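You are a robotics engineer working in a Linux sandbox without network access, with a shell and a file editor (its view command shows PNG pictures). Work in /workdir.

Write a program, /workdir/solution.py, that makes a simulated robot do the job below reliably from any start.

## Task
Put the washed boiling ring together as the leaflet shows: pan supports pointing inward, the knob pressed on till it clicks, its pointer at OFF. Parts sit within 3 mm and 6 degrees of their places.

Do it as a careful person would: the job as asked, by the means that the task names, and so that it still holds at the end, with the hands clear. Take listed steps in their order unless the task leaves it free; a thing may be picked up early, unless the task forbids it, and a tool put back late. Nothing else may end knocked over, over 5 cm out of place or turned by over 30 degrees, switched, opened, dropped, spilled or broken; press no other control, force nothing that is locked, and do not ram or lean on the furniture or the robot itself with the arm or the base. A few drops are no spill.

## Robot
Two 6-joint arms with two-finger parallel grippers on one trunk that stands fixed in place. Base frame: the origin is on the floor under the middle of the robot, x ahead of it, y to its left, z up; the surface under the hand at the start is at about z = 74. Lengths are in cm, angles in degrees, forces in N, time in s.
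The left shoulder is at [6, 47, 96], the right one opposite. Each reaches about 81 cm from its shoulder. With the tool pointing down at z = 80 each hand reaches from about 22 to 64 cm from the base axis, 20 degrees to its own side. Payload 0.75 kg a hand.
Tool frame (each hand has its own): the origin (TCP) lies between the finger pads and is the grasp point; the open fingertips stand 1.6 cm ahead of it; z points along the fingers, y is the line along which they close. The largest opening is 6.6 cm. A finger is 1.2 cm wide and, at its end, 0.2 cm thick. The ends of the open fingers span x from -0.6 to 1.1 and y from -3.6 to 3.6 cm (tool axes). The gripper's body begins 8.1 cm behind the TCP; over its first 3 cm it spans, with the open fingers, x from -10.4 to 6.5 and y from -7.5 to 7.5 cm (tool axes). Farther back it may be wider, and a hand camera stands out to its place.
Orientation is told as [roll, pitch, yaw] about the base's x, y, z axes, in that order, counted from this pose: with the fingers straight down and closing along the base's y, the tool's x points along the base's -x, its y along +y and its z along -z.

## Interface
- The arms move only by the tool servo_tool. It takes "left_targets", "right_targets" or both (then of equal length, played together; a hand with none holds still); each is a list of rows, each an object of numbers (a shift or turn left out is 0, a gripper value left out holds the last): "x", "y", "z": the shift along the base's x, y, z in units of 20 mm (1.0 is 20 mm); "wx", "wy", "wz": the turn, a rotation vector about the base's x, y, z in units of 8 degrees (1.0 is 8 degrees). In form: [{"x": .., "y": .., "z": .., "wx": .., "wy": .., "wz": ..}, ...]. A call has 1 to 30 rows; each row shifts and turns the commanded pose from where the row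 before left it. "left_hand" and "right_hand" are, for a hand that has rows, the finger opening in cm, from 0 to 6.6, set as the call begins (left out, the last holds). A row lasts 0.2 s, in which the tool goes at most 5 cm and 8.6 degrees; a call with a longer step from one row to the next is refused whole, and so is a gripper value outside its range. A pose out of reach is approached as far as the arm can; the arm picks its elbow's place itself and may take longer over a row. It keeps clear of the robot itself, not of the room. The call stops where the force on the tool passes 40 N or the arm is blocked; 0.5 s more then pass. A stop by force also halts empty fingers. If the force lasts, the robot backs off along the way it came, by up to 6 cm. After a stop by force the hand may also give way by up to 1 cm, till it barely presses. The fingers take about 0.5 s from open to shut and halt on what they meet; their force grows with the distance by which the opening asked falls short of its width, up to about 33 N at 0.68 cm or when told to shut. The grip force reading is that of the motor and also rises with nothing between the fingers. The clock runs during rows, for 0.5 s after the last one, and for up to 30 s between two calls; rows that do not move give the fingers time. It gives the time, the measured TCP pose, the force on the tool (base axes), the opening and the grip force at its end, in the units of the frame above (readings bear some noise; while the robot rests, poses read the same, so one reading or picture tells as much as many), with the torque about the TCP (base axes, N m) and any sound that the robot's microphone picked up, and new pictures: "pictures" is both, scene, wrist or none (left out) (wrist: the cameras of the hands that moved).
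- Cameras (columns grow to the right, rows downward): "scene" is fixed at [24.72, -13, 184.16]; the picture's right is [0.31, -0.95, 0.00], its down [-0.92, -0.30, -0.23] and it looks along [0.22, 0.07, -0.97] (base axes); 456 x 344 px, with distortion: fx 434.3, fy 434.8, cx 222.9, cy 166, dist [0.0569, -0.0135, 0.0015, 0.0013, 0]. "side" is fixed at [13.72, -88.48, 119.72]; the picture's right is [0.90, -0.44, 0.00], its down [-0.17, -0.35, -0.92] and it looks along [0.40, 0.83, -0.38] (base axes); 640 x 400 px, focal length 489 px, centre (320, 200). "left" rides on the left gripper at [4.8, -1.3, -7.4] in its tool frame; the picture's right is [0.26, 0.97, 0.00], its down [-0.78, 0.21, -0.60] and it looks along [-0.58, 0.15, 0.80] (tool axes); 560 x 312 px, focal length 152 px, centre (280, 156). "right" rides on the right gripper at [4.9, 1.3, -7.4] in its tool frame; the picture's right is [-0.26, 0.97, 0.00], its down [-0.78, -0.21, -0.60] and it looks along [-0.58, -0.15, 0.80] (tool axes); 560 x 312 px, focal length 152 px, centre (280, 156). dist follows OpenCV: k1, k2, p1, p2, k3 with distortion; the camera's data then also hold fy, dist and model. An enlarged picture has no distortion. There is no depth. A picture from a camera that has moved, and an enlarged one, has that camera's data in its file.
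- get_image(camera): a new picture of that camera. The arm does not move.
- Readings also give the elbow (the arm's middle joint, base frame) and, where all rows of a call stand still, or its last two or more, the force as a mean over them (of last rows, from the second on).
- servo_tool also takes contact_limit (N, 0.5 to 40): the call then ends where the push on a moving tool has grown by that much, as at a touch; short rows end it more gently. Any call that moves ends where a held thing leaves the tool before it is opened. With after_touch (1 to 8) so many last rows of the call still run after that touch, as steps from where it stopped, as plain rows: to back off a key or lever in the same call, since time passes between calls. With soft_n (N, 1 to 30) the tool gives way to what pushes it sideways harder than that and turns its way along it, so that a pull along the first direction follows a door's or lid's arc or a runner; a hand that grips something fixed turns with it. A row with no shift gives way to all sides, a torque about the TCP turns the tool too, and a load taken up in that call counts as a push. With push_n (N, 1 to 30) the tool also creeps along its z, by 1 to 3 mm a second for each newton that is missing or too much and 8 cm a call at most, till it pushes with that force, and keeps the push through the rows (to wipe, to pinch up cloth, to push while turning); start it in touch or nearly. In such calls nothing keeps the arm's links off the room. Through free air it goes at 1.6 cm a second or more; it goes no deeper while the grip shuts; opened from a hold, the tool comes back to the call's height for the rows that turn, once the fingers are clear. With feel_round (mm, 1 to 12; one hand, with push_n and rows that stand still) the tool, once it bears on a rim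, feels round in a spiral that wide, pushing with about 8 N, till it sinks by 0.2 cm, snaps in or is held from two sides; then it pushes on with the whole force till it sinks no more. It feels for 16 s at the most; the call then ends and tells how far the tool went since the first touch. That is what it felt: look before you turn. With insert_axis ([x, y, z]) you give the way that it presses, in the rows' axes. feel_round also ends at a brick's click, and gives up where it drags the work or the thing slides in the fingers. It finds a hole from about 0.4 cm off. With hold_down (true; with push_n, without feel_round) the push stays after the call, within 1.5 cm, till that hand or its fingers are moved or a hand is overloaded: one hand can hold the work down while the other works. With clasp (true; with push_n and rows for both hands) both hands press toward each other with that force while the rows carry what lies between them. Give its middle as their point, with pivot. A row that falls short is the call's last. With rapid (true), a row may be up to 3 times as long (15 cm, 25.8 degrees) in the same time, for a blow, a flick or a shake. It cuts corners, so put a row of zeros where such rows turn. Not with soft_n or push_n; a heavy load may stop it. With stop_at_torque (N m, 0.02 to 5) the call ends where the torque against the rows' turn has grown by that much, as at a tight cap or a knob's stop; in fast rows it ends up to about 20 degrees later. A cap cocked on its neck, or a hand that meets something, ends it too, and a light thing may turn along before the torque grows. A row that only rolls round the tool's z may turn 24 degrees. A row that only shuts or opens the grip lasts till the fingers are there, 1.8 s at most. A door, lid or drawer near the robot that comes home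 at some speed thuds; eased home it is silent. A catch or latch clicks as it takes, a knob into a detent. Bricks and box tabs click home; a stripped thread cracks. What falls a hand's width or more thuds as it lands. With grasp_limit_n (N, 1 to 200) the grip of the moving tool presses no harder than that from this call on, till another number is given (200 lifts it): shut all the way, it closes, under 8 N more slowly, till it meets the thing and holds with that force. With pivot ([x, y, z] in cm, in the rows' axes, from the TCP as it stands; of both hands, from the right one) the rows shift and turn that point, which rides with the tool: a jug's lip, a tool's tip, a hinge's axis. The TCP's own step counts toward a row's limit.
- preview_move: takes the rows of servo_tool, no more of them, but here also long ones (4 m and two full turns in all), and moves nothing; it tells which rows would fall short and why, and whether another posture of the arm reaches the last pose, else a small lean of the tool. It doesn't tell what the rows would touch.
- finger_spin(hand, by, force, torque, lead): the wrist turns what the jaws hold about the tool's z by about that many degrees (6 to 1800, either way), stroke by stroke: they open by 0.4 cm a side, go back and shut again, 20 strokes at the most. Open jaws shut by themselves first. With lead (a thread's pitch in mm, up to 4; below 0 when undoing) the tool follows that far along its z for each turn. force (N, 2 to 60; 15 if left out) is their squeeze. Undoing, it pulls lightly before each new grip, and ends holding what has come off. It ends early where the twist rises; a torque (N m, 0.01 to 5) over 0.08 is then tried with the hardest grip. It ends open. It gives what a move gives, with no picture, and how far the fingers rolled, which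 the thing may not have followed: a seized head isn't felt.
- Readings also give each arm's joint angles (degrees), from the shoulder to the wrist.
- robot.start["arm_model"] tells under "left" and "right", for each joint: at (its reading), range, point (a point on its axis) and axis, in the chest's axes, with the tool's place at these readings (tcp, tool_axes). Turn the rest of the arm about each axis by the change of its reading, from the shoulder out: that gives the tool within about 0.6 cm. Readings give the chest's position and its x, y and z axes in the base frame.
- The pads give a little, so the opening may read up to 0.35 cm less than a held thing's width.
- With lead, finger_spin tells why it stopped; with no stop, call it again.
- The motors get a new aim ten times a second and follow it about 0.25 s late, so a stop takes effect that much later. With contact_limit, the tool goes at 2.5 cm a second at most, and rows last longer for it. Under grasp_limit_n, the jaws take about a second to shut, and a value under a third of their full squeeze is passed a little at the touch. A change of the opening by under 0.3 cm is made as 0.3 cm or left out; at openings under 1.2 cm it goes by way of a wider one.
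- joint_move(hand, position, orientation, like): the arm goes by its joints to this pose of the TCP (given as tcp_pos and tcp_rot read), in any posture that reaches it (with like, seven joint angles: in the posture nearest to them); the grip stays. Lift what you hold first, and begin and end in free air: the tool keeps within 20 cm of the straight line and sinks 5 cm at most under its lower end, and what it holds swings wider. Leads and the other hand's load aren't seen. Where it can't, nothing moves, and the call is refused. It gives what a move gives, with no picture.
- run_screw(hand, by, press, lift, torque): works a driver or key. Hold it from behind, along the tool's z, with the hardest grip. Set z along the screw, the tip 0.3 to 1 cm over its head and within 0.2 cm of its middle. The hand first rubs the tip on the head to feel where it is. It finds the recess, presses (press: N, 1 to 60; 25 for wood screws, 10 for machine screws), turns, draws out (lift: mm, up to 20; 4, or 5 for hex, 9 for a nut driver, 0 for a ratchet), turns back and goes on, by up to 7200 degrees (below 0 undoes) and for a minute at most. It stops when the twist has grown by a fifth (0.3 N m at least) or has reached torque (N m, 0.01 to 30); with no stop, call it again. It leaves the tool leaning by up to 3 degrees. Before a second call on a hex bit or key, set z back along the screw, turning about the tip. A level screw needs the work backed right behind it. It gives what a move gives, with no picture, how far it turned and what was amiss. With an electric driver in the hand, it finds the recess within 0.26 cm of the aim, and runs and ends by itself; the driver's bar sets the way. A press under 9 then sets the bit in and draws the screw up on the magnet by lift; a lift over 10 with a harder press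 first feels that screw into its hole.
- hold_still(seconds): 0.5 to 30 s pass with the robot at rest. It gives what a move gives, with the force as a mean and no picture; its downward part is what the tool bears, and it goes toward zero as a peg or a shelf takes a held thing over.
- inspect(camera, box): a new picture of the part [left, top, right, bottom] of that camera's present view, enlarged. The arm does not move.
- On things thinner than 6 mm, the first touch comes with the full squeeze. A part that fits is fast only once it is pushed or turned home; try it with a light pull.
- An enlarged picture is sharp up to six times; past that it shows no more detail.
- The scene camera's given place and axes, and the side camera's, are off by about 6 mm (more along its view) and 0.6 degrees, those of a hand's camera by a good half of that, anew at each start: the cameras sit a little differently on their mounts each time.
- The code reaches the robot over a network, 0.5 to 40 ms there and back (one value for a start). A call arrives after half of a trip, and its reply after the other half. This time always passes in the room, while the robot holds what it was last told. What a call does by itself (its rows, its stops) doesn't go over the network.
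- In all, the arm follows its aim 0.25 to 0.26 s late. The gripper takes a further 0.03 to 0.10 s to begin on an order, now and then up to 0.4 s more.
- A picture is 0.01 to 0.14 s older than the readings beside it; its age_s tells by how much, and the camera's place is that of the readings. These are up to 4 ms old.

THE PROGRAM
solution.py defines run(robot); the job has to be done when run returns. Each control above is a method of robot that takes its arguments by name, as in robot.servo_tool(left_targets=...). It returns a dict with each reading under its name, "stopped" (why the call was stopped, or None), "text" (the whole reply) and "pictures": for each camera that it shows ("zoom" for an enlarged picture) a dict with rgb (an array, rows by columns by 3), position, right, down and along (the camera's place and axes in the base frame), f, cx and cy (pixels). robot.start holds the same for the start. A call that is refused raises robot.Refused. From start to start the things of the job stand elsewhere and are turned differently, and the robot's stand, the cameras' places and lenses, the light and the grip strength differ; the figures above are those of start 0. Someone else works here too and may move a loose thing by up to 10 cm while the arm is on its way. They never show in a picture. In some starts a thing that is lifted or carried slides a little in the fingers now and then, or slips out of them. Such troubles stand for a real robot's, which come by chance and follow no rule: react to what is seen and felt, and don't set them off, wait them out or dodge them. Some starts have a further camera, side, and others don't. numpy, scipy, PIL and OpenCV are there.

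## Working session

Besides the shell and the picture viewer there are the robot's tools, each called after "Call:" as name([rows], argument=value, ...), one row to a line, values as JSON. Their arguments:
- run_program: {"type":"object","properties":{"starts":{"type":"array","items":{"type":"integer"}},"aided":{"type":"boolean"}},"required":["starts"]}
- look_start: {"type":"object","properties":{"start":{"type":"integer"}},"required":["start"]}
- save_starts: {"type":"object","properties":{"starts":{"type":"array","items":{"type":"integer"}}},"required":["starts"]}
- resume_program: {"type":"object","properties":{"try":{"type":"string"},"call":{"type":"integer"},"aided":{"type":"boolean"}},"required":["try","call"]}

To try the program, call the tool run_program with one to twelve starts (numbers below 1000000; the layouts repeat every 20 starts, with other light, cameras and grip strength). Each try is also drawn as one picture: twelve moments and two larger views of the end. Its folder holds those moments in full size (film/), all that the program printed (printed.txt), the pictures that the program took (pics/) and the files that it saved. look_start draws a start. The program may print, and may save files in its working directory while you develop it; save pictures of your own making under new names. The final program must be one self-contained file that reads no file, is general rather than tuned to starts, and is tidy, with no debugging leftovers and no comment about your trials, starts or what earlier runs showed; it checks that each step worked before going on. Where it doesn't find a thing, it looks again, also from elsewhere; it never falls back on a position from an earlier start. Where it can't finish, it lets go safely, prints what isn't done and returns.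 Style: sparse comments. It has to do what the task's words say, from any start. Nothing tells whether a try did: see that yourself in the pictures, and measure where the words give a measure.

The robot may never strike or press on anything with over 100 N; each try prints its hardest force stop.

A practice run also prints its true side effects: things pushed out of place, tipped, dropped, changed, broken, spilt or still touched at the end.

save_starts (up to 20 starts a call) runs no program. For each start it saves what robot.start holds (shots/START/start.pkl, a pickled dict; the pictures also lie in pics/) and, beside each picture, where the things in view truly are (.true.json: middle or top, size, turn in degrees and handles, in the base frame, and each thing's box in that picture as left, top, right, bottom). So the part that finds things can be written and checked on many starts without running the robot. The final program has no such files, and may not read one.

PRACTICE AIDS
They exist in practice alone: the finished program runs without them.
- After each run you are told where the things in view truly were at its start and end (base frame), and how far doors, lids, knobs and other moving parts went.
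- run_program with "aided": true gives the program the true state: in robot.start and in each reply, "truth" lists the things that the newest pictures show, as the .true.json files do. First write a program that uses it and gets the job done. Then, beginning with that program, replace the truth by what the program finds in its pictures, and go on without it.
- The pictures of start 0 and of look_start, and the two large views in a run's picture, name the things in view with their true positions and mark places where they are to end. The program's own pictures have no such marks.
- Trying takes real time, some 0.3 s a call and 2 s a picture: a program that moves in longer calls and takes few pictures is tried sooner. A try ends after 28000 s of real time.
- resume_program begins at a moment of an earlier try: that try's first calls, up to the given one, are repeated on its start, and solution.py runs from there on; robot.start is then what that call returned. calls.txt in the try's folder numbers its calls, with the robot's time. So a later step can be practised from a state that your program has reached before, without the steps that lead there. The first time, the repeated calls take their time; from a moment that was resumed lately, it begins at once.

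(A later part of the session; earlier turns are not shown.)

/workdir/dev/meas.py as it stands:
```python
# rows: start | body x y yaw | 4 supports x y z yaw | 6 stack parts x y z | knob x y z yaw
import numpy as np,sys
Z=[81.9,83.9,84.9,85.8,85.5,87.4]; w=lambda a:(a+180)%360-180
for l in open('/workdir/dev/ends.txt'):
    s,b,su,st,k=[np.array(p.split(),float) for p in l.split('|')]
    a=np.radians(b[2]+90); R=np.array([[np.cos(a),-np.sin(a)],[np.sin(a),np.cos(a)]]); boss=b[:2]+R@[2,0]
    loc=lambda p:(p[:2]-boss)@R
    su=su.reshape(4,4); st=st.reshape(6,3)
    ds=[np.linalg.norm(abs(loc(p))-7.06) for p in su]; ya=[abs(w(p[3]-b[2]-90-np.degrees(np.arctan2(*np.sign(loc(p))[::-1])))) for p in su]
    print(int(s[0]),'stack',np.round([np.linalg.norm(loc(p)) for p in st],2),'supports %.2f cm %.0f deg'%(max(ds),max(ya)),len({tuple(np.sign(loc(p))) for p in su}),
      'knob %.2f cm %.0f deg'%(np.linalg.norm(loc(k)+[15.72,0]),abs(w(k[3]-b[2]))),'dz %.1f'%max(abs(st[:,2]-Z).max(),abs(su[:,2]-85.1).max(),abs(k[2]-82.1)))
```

View /workdir/runs/055_start222/film.png

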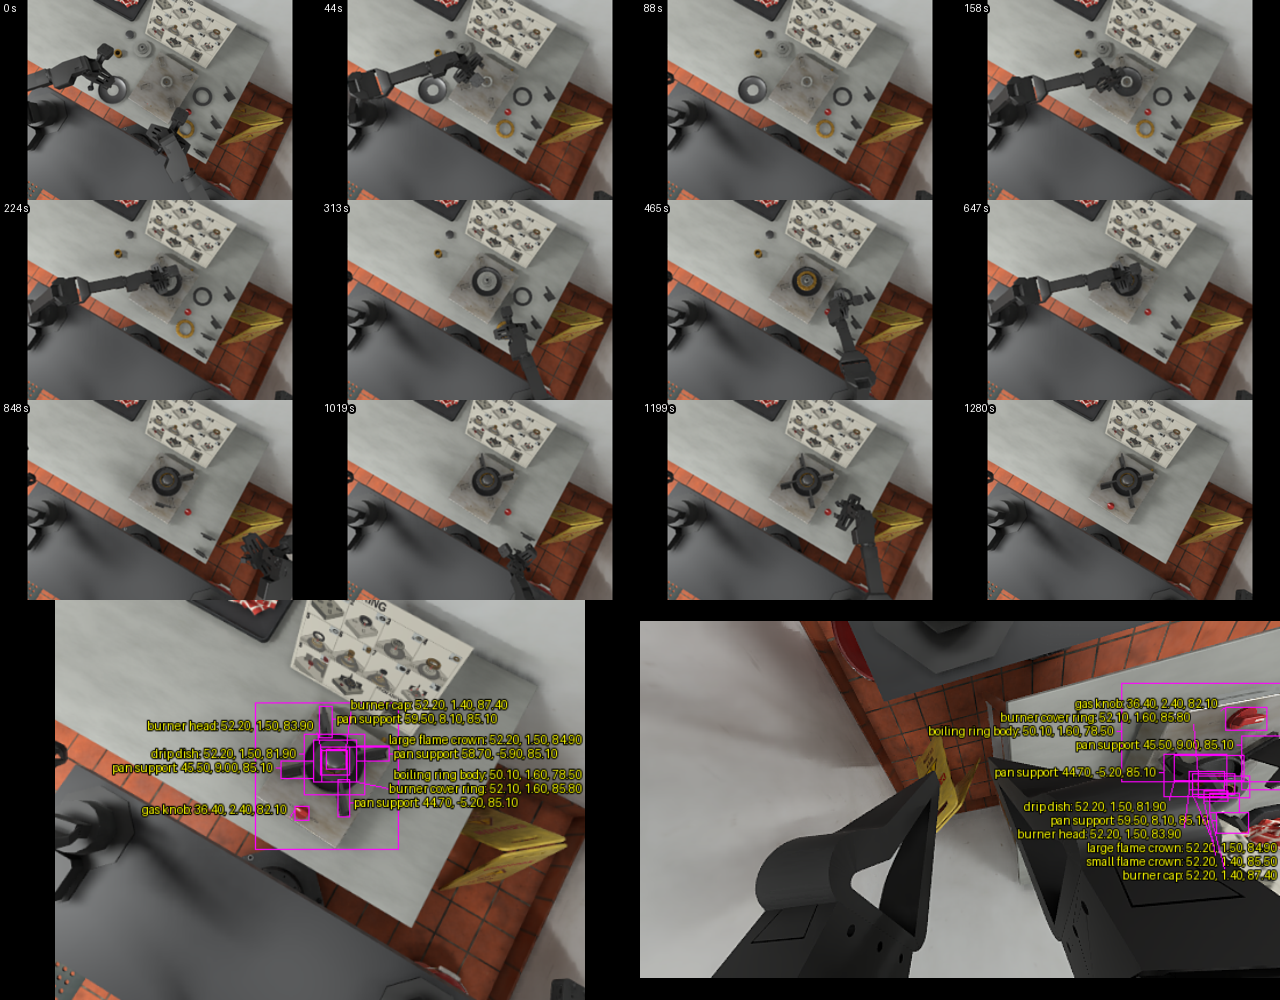

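View /workdir/runs/055_start221/film.png

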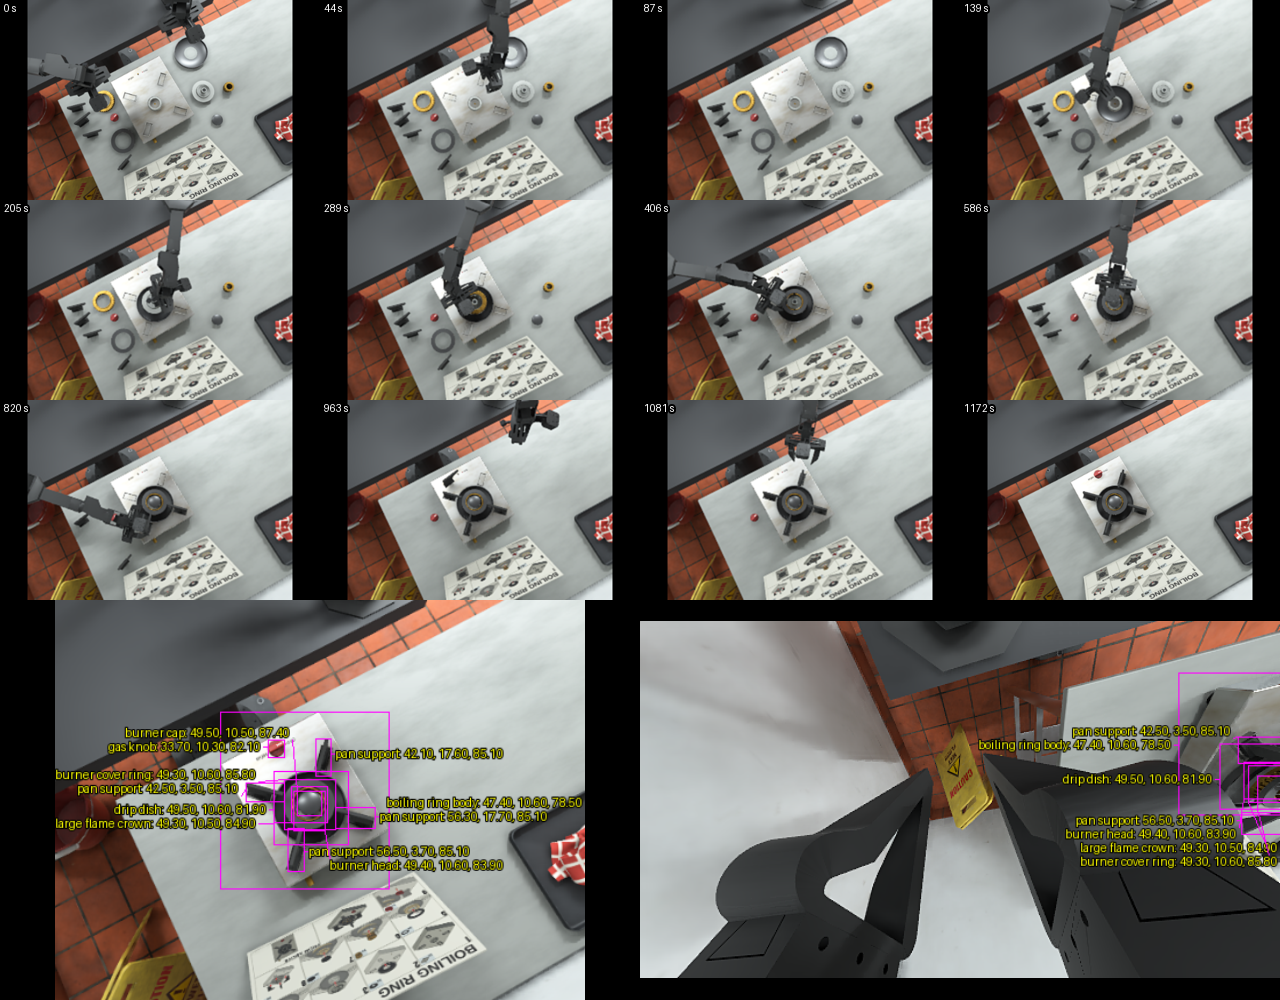

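Call:
run_program(starts=[220,223,224,225,226,227,228,231], aided=false)

```text
start 220: the program ran to its end; ended at 1064 s after 708 calls; force stops 0; side effects: none; picture: runs/056_start220/film.png
truly, at the start (base frame, cm): boiling ring body middle [44.8, -9.1, 78.5], turned -89.0 degrees; pan support middle [28.4, -41.1, 78.1], turned -100.0 degrees; pan support middle [38.0, -41.7, 78.1], turned -81.0 degrees; pan support middle [47.1, -38.2, 78.1], turned -98.0 degrees; pan support middle [67.6, -39.5, 78.1], turned -84.0 degrees; drip dish middle [37.2, 25.8, 74.9], turned -109.0 degrees; burner head middle [57.1, 15.7, 76.5], turned -91.0 degrees; large flame crown middle [33.5, -29.4, 75.1], turned -89.0 degrees; burner cover ring middle [58.0, -30.9, 74.4], turned -86.0 degrees; small flame crown middle [59.5, 26.4, 75.7], turned -118.0 degrees; burner cap middle [68.3, 26.9, 74.8], turned -84.0 degrees; gas knob middle [47.8, -28.0, 75.1], turned -88.0 degrees
truly, at the end (base frame, cm): boiling ring body middle [44.8, -9.1, 78.5], turned -89.0 degrees; pan support middle [39.9, -16.3, 85.1], turned -133.0 degrees; pan support middle [54.0, -15.9, 85.1], turned -44.0 degrees; pan support middle [53.7, -1.9, 85.1], turned 47.0 degrees; pan support middle [39.6, -2.2, 85.1], turned 136.0 degrees; drip dish middle [46.7, -9.1, 81.9], turned 116.0 degrees; burner head middle [46.8, -9.1, 83.9], turned -79.0 degrees; large flame crown middle [46.7, -9.2, 84.9], turned -157.0 degrees; burner cover ring middle [46.8, -9.1, 85.8], turned -78.0 degrees; small flame crown middle [46.8, -9.1, 85.5], turned 154.0 degrees; burner cap middle [46.8, -9.1, 87.4], turned -102.0 degrees; gas knob middle [31.1, -9.5, 82.1], turned -89.0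 degrees
Looking again: the pan support is not where it was.
Looking again: the right arm stopped: stopped in row 17 (right hand): the held thing left the tool; the commanded pose is now the measured one.
The boiling ring is put together.

start 223: the program ran to its end; ended at 1045 s after 719 calls; force stops 0; side effects: none; picture: runs/056_start223/film.png
truly, at the start (base frame, cm): boiling ring body middle [50.4, 2.3, 78.5], turned -88.0 degrees; pan support middle [33.1, -31.4, 78.1], turned -100.0 degrees; pan support middle [38.8, -31.6, 78.1], turned -93.0 degrees; pan support middle [51.2, -31.7, 78.1], turned -84.0 degrees; pan support middle [68.7, -28.2, 78.1], turned -56.0 degrees; drip dish middle [35.4, 37.7, 74.9], turned 18.0 degrees; burner head middle [54.2, 24.5, 76.5], turned -87.0 degrees; large flame crown middle [35.9, -18.3, 75.1], turned 1.0 degrees; burner cover ring middle [57.8, -18.6, 74.4], turned -86.0 degrees; small flame crown middle [54.6, 35.7, 75.7], turned 149.0 degrees; burner cap middle [65.6, 30.4, 74.8], turned -110.0 degrees; gas knob middle [46.9, -15.3, 75.1], turned -76.0 degrees
truly, at the end (base frame, cm): boiling ring body middle [50.4, 2.3, 78.5], turned -88.0 degrees; pan support middle [45.2, 9.2, 85.1], turned 138.0 degrees; pan support middle [45.5, -4.8, 85.1], turned -133.0 degrees; pan support middle [59.2, 9.6, 85.1], turned 46.0 degrees; pan support middle [59.7, -4.4, 85.1], turned -43.0 degrees; drip dish middle [52.4, 2.3, 81.9], turned -125.0 degrees; burner head middle [52.4, 2.4, 83.9], turned -65.0 degrees; large flame crown middle [52.4, 2.3, 84.9], turned -99.0 degrees; burner cover ring middle [52.4, 2.3, 85.8], turned -25.0 degrees; small flame crown middle [52.3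, 2.4, 85.5], turned 59.0 degrees; burner cap middle [52.3, 2.4, 87.4], turned -119.0 degrees; gas knob middle [36.7, 1.9, 82.1], turned -89.0 degrees
The boiling ring is put together.

start 224: the program ran to its end; ended at 1090 s after 711 calls; force stops 0; side effects: none; picture: runs/056_start224/film.png
truly, at the start (base frame, cm): boiling ring body middle [47.2, 2.6, 78.5], turned -92.0 degrees; pan support middle [30.8, -32.3, 78.1], turned -102.0 degrees; pan support middle [39.8, -31.7, 78.1], turned -72.0 degrees; pan support middle [46.4, -30.4, 78.1], turned -105.0 degrees; pan support middle [54.1, -32.6, 78.1], turned -89.0 degrees; drip dish middle [37.6, 27.4, 74.9], turned 99.0 degrees; burner head middle [58.9, 23.4, 76.5], turned 2.0 degrees; large flame crown middle [34.6, -20.2, 75.1], turned -85.0 degrees; burner cover ring middle [58.4, -20.0, 74.4], turned -76.0 degrees; small flame crown middle [69.0, 36.1, 75.7], turned 133.0 degrees; burner cap middle [54.5, 34.3, 74.8], turned -48.0 degrees; gas knob middle [44.2, -16.5, 75.1], turned -107.0 degrees
truly, at the end (base frame, cm): boiling ring body middle [47.2, 2.6, 78.5], turned -92.0 degrees; pan support middle [41.8, -4.2, 85.1], turned -138.0 degrees; pan support middle [42.5, 9.8, 85.1], turned 133.0 degrees; pan support middle [56.0, -4.8, 85.1], turned -48.0 degrees; pan support middle [56.6, 9.2, 85.1], turned 43.0 degrees; drip dish middle [49.3, 2.4, 81.9], turned 153.0 degrees; burner head middle [49.3, 2.5, 83.9], turned -10.0 degrees; large flame crown middle [49.3, 2.5, 84.9], turned -6.0 degrees; burner cover ring middle [49.3, 2.5, 85.8], turned -39.0 degrees; small flame crown middle [49.3, 2.5, 85.5], turned 100.0 degrees; burner cap middle [49.3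, 2.4, 87.4], turned -31.0 degrees; gas knob middle [33.5, 3.2, 82.1], turned -92.0 degrees
The boiling ring is put together.

start 225: the program ran to its end; ended at 1003 s after 695 calls; force stops 0; side effects: none; picture: runs/056_start225/film.png
truly, at the start (base frame, cm): boiling ring body middle [49.9, 1.1, 78.5], turned -91.0 degrees; pan support middle [29.2, -31.8, 78.1], turned -77.0 degrees; pan support middle [43.7, -30.0, 78.1], turned -91.0 degrees; pan support middle [49.1, -31.7, 78.1], turned -90.0 degrees; pan support middle [66.5, -25.2, 78.1], turned -117.0 degrees; drip dish middle [36.9, 29.8, 74.9], turned 3.0 degrees; burner head middle [54.7, 22.1, 76.5], turned -92.0 degrees; large flame crown middle [34.1, -19.8, 75.1], turned -86.0 degrees; burner cover ring middle [55.4, -20.0, 74.4], turned -93.0 degrees; small flame crown middle [64.8, 20.7, 75.7], turned 100.0 degrees; burner cap middle [57.3, 39.4, 74.8], turned 85.0 degrees; gas knob middle [44.2, -19.7, 75.1], turned -81.0 degrees
truly, at the end (base frame, cm): boiling ring body middle [49.9, 1.1, 78.5], turned -91.0 degrees; pan support middle [59.0, 8.0, 85.1], turned 44.0 degrees; pan support middle [45.0, 8.2, 85.1], turned 135.0 degrees; pan support middle [44.8, -6.0, 85.1], turned -136.0 degrees; pan support middle [58.9, -6.0, 85.1], turned -46.0 degrees; drip dish middle [52.0, 1.0, 81.9], turned -134.0 degrees; burner head middle [51.9, 1.0, 83.9], turned -64.0 degrees; large flame crown middle [51.9, 0.9, 84.9], turned -14.0 degrees; burner cover ring middle [51.9, 0.9, 85.8], turned -131.0 degrees; small flame crown middle [52.0, 0.9, 85.5], turned 88.0 degrees; burner cap middle [52.0, 0.9, 87.4], turned 104.0 degrees; gas knob middle [36.2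, 1.2, 82.1], turned -90.0 degrees
The boiling ring is put together.

start 226: the program ran to its end; ended at 1003 s after 668 calls; force stops 0; side effects: none; picture: runs/056_start226/film.png
truly, at the start (base frame, cm): boiling ring body middle [48.3, 2.1, 78.5], turned -87.0 degrees; pan support middle [28.3, -32.2, 78.1], turned -84.0 degrees; pan support middle [43.0, -30.6, 78.1], turned -76.0 degrees; pan support middle [51.6, -33.0, 78.1], turned -90.0 degrees; pan support middle [66.8, -23.5, 78.1], turned -104.0 degrees; drip dish middle [37.1, 27.3, 74.9], turned -95.0 degrees; burner head middle [58.0, 23.9, 76.5], turned -93.0 degrees; large flame crown middle [33.9, -21.0, 75.1], turned -89.0 degrees; burner cover ring middle [55.3, -19.1, 74.4], turned -87.0 degrees; small flame crown middle [62.4, 38.5, 75.7], turned -124.0 degrees; burner cap middle [68.0, 29.3, 74.8], turned 11.0 degrees; gas knob middle [44.3, -17.4, 75.1], turned -112.0 degrees
truly, at the end (base frame, cm): boiling ring body middle [48.3, 2.1, 78.5], turned -87.0 degrees; pan support middle [43.0, 8.9, 85.1], turned 139.0 degrees; pan support middle [57.0, 9.6, 85.1], turned 48.0 degrees; pan support middle [43.6, -5.1, 85.1], turned -132.0 degrees; pan support middle [57.7, -4.5, 85.1], turned -42.0 degrees; drip dish middle [50.3, 2.2, 81.9], turned -11.0 degrees; burner head middle [50.2, 2.1, 83.9], turned -111.0 degrees; large flame crown middle [50.2, 2.1, 84.9], turned 6.0 degrees; burner cover ring middle [50.3, 2.1, 85.8], turned -15.0 degrees; small flame crown middle [50.3, 2.1, 85.5], turned 158.0 degrees; burner cap middle [50.3, 2.1, 87.4], turned -14.0 degrees; gas knob middle [34.6, 1.4, 82.1], turned -87.0 degrees
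The boiling ring is put together.

start 227: the program ran to its end; ended at 1120 s after 794 calls; force stops 0; side effects: none; picture: runs/056_start227/film.png
truly, at the start (base frame, cm): boiling ring body middle [46.5, 11.5, 78.5], turned -90.0 degrees; pan support middle [28.1, -13.5, 78.1], turned -84.0 degrees; pan support middle [36.2, -22.4, 78.1], turned -51.0 degrees; pan support middle [48.2, -22.4, 78.1], turned -108.0 degrees; pan support middle [62.1, -21.0, 78.1], turned -92.0 degrees; drip dish middle [36.1, 48.4, 74.9], turned -138.0 degrees; burner head middle [59.0, 33.0, 76.5], turned -171.0 degrees; large flame crown middle [35.7, -9.8, 75.1], turned -90.0 degrees; burner cover ring middle [56.9, -9.4, 74.4], turned -94.0 degrees; small flame crown middle [54.1, 45.4, 75.7], turned -106.0 degrees; burner cap middle [67.5, 47.5, 74.8], turned 110.0 degrees; gas knob middle [44.5, -5.9, 75.1], turned 177.0 degrees
truly, at the end (base frame, cm): boiling ring body middle [46.5, 11.5, 78.5], turned -90.0 degrees; pan support middle [55.5, 18.6, 85.1], turned 45.0 degrees; pan support middle [41.5, 4.5, 85.1], turned -135.0 degrees; pan support middle [55.6, 4.5, 85.1], turned -45.0 degrees; pan support middle [41.4, 18.6, 85.1], turned 135.0 degrees; drip dish middle [48.7, 11.5, 81.9], turned 112.0 degrees; burner head middle [48.6, 11.5, 83.9], turned 170.0 degrees; large flame crown middle [48.5, 11.5, 84.9], turned -50.0 degrees; burner cover ring middle [48.4, 11.5, 85.8], turned -33.0 degrees; small flame crown middle [48.6, 11.4, 85.5], turned -146.0 degrees; burner cap middle [48.6, 11.4, 87.4], turned 70.0 degrees; gas knob middle [32.8, 11.5, 82.1], turned -89.0 degrees
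The boiling ring is put together.

start 228: the program ran to its end; ended at 1184 s after 771 calls; force stops 0; side effects: none; picture: runs/056_start228/film.png
truly, at the start (base frame, cm): boiling ring body middle [44.3, 1.1, 78.5], turned -86.0 degrees; pan support middle [34.5, -32.7, 78.1], turned -83.0 degrees; pan support middle [40.1, -32.4, 78.1], turned -80.0 degrees; pan support middle [51.9, -31.9, 78.1], turned -90.0 degrees; pan support middle [62.5, -31.7, 78.1], turned -75.0 degrees; drip dish middle [40.1, 29.7, 74.9], turned 0.0 degrees; burner head middle [56.9, 26.0, 76.5], turned -113.0 degrees; large flame crown middle [33.6, -20.0, 75.1], turned -88.0 degrees; burner cover ring middle [56.5, -20.0, 74.4], turned -90.0 degrees; small flame crown middle [72.5, 30.0, 75.7], turned -94.0 degrees; burner cap middle [63.0, 39.4, 74.8], turned -29.0 degrees; gas knob middle [45.5, -22.3, 75.1], turned -52.0 degrees
truly, at the end (base frame, cm): boiling ring body middle [44.3, 1.1, 78.5], turned -86.0 degrees; pan support middle [39.7, -6.4, 85.1], turned -131.0 degrees; pan support middle [52.9, 8.6, 85.1], turned 50.0 degrees; pan support middle [53.7, -5.5, 85.1], turned -41.0 degrees; pan support middle [38.8, 7.9, 85.1], turned 139.0 degrees; drip dish middle [46.4, 1.2, 81.9], turned 48.0 degrees; burner head middle [46.3, 1.1, 83.9], turned -109.0 degrees; large flame crown middle [46.3, 1.0, 84.9], turned -23.0 degrees; burner cover ring middle [46.3, 1.1, 85.8], turned -55.0 degrees; small flame crown middle [46.2, 1.1, 85.5], turned -160.0 degrees; burner cap middle [46.2, 1.0, 87.4], turned -84.0 degrees; gas knob middle [30.6, 0.2, 82.1], turned -86.0 degrees
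The boiling ring is put together.

start 231: the program ran to its end; ended at 1273 s after 831 calls; force stops 0; side effects: none; picture: runs/056_start231/film.png
truly, at the start (base frame, cm): boiling ring body middle [46.3, 11.1, 78.5], turned -94.0 degrees; pan support middle [30.2, -20.4, 78.1], turned -101.0 degrees; pan support middle [36.5, -20.7, 78.1], turned -84.0 degrees; pan support middle [48.1, -21.7, 78.1], turned -78.0 degrees; pan support middle [65.2, -10.9, 78.1], turned -107.0 degrees; drip dish middle [38.3, 38.1, 74.9], turned 175.0 degrees; burner head middle [54.8, 33.3, 76.5], turned -93.0 degrees; large flame crown middle [35.7, -9.8, 75.1], turned -90.0 degrees; burner cover ring middle [56.5, -10.0, 74.4], turned -90.0 degrees; small flame crown middle [66.0, 36.3, 75.7], turned 162.0 degrees; burner cap middle [65.6, 48.4, 74.8], turned -27.0 degrees; gas knob middle [46.1, -11.6, 75.1], turned -70.0 degrees
truly, at the end (base frame, cm): boiling ring body middle [46.3, 11.2, 78.5], turned -94.0 degrees; pan support middle [54.9, 3.6, 85.1], turned -49.0 degrees; pan support middle [40.9, 4.5, 85.1], turned -139.0 degrees; pan support middle [55.7, 17.6, 85.1], turned 41.0 degrees; pan support middle [41.6, 18.5, 85.1], turned 131.0 degrees; drip dish middle [48.4, 11.0, 81.9], turned 178.0 degrees; burner head middle [48.4, 11.1, 83.9], turned -116.0 degrees; large flame crown middle [48.3, 11.1, 84.9], turned -80.0 degrees; burner cover ring middle [48.3, 11.2, 85.8], turned -81.0 degrees; small flame crown middle [48.4, 11.0, 85.5], turned 128.0 degrees; burner cap middle [48.4, 11.0, 87.4], turned -64.0 degrees; gas knob middle [32.6, 12.0, 82.1], turned -93.0 degrees
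Looking again: the drip dish is not where it was.
The boiling ring is put together.
```

```bash
cd /workdir; cat >> dev/ends.txt <<'EOF'
220|44.8 -9.1 -89|39.9 -16.3 85.1 -133 54.0 -15.9 85.1 -44 53.7 -1.9 85.1 47 39.6 -2.2 85.1 136|46.7 -9.1 81.9 46.8 -9.1 83.9 46.7 -9.2 84.9 46.8 -9.1 85.8 46.8 -9.1 85.5 46.8 -9.1 87.4|31.1 -9.5 82.1 -89
223|50.4 2.3 -88|45.2 9.2 85.1 138 45.5 -4.8 85.1 -133 59.2 9.6 85.1 46 59.7 -4.4 85.1 -43|52.4 2.3 81.9 52.4 2.4 83.9 52.4 2.3 84.9 52.4 2.3 85.8 52.3 2.4 85.5 52.3 2.4 87.4|36.7 1.9 82.1 -89
224|47.2 2.6 -92|41.8 -4.2 85.1 -138 42.5 9.8 85.1 133 56.0 -4.8 85.1 -48 56.6 9.2 85.1 43|49.3 2.4 81.9 49.3 2.5 83.9 49.3 2.5 84.9 49.3 2.5 85.8 49.3 2.5 85.5 49.3 2.4 87.4|33.5 3.2 82.1 -92
225|49.9 1.1 -91|59.0 8.0 85.1 44 45.0 8.2 85.1 135 44.8 -6.0 85.1 -136 58.9 -6.0 85.1 -46|52.0 1.0 81.9 51.9 1.0 83.9 51.9 0.9 84.9 51.9 0.9 85.8 52.0 0.9 85.5 52.0 0.9 87.4|36.2 1.2 82.1 -90
226|48.3 2.1 -87|43.0 8.9 85.1 139 57.0 9.6 85.1 48 43.6 -5.1 85.1 -132 57.7 -4.5 85.1 -42|50.3 2.2 81.9 50.2 2.1 83.9 50.2 2.1 84.9 50.3 2.1 85.8 50.3 2.1 85.5 50.3 2.1 87.4|34.6 1.4 82.1 -87
227|46.5 11.5 -90|55.5 18.6 85.1 45 41.5 4.5 85.1 -135 55.6 4.5 85.1 -45 41.4 18.6 85.1 135|48.7 11.5 81.9 48.6 11.5 83.9 48.5 11.5 84.9 48.4 11.5 85.8 48.6 11.4 85.5 48.6 11.4 87.4|32.8 11.5 82.1 -89
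228|44.3 1.1 -86|39.7 -6.4 85.1 -131 52.9 8.6 85.1 50 53.7 -5.5 85.1 -41 38.8 7.9 85.1 139|46.4 1.2 81.9 46.3 1.1 83.9 46.3 1.0 84.9 46.3 1.1 85.8 46.2 1.1 85.5 46.2 1.0 87.4|30.6 0.2 82.1 -86
231|46.3 11.2 -94|54.9 3.6 85.1 -49 40.9 4.5 85.1 -139 55.7 17.6 85.1 41 41.6 18.5 85.1 131|48.4 11.0 81.9 48.4 11.1 83.9 48.3 11.1 84.9 48.3 11.2 85.8 48.4 11.0 85.5 48.4 11.0 87.4|32.6 12.0 82.1 -93
EOF
python dev/meas.py | tail -8; cmp solution.py runs/056_start231/solution.py && echo same; for d in runs/054_* runs/055_* runs/056_*; do echo "$d: $(grep -c 'left the tool' $d/printed.txt) slips; $(grep 'Looking' $d/printed.txt | grep -v 'left the tool' | tr '\n' ' ')"; done
python - <<'EOF'
from PIL import Image
import glob
ds=sorted(glob.glob('/workdir/runs/05[456]_*'))
W=Image.new('RGB',(5*300,4*226))
for i,d in enumerate(ds):
    f=sorted(glob.glob(d+'/film/*'))
    if i==0: print(f)
    im=Image.open(d+'/film.png').crop((960+27,400,1280-27,600)).resize((300,226))
    W.paste(im,(i%5*300,i//5*226))
W.save('/workdir/v/ends.png')
EOF
```

```text
220 stack [0.11 0.03 0.17 0.03 0.03 0.03] supports 0.10 cm 1 deg 4 knob 0.16 cm 0 deg dz 0.0
223 stack [0.07 0.03 0.07 0.07 0.1  0.1 ] supports 0.16 cm 1 deg 4 knob 0.08 cm 1 deg dz 0.0
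224 stack [0.16 0.11 0.11 0.11 0.11 0.16] supports 0.17 cm 1 deg 4 knob 0.12 cm 0 deg dz 0.0
225 stack [0.12 0.07 0.17 0.17 0.19 0.19] supports 0.15 cm 1 deg 4 knob 0.14 cm 1 deg dz 0.0
226 stack [0.01 0.14 0.14 0.1  0.1  0.1 ] supports 0.12 cm 1 deg 4 knob 0.02 cm 0 deg dz 0.0
227 stack [0.2  0.1  0.   0.1  0.14 0.14] supports 0.08 cm 0 deg 4 knob 0.02 cm 1 deg dz 0.0
228 stack [0.11 0.14 0.24 0.14 0.17 0.26] supports 0.23 cm 1 deg 4 knob 0.06 cm 0 deg dz 0.0
231 stack [0.12 0.11 0.04 0.14 0.12 0.12] supports 0.17 cm 0 deg 4 knob 0.16 cm 1 deg dz 0.0
same
runs/054_start213: 0 slips; 
runs/054_start214: 0 slips; 
runs/054_start215: 0 slips; 
runs/054_start216: 1 slips; 
runs/054_start217: 0 slips; 
runs/054_start218: 1 slips; Looking again: the burner head is not where it was. 
runs/055_start219: 0 slips; Looking again: the knob is not where it was. 
runs/055_start221: 0 slips; Looking again: the pan support does not sit in its seat. 
runs/055_start222: 2 slips; 
runs/055_start229: 0 slips; 
runs/055_start230: 0 slips; 
runs/055_start232: 0 slips; 
runs/056_start220: 1 slips; Looking again: the pan support is not where it was. 
runs/056_start223: 0 slips; 
runs/056_start224: 0 slips; 
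runs/056_start225: 0 slips; 
runs/056_start226: 0 slips; 
runs/056_start227: 0 slips; 
runs/056_start228: 0 slips; 
runs/056_start231: 0 slips; Looking again: the drip dish is not where it was. 
['/workdir/runs/054_start213/film/00_0s.png', '/workdir/runs/054_start213/film/01_40s.png', '/workdir/runs/054_start213/film/02_80s.png', '/workdir/runs/054_start213/film/03_140s.png', '/workdir/runs/054_start213/film/04_198s.png', '/workdir/runs/054_start213/film/05_279s.png', '/workdir/runs/054_start213/film/06_347s.png', '/workdir/runs/054_start213/film/07_478s.png', '/workdir/runs/054_start213/film/08_683s.png', '/workdir/runs/054_start213/film/09_871s.png', '/workdir/runs/054_start213/film/10_1020s.png', '/workdir/runs/054_start213/film/11_1109s.png']
```

View /workdir/v/ends.png

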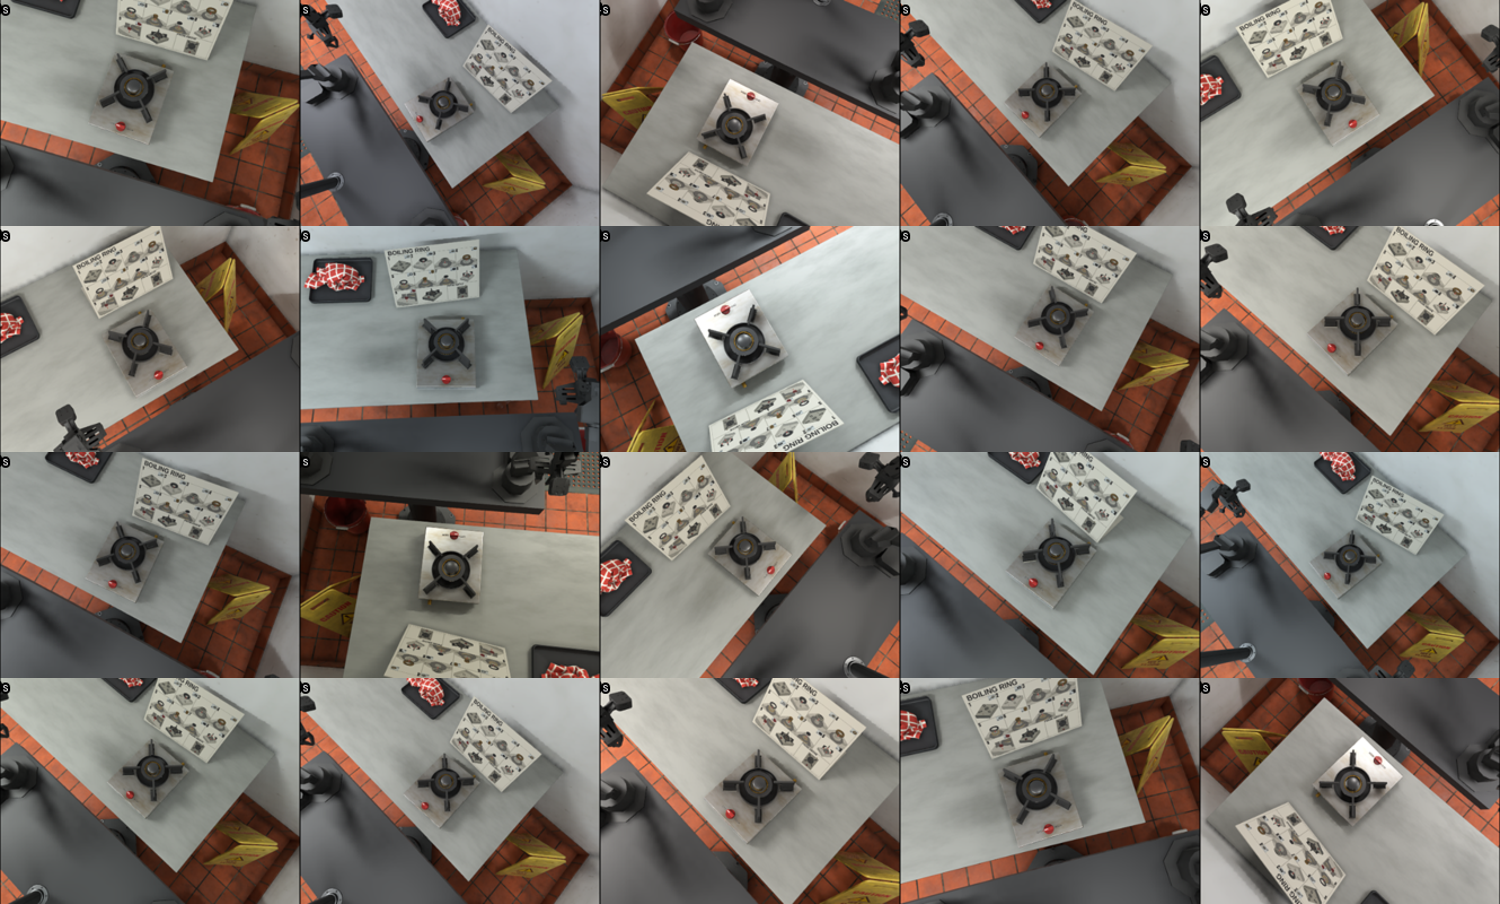

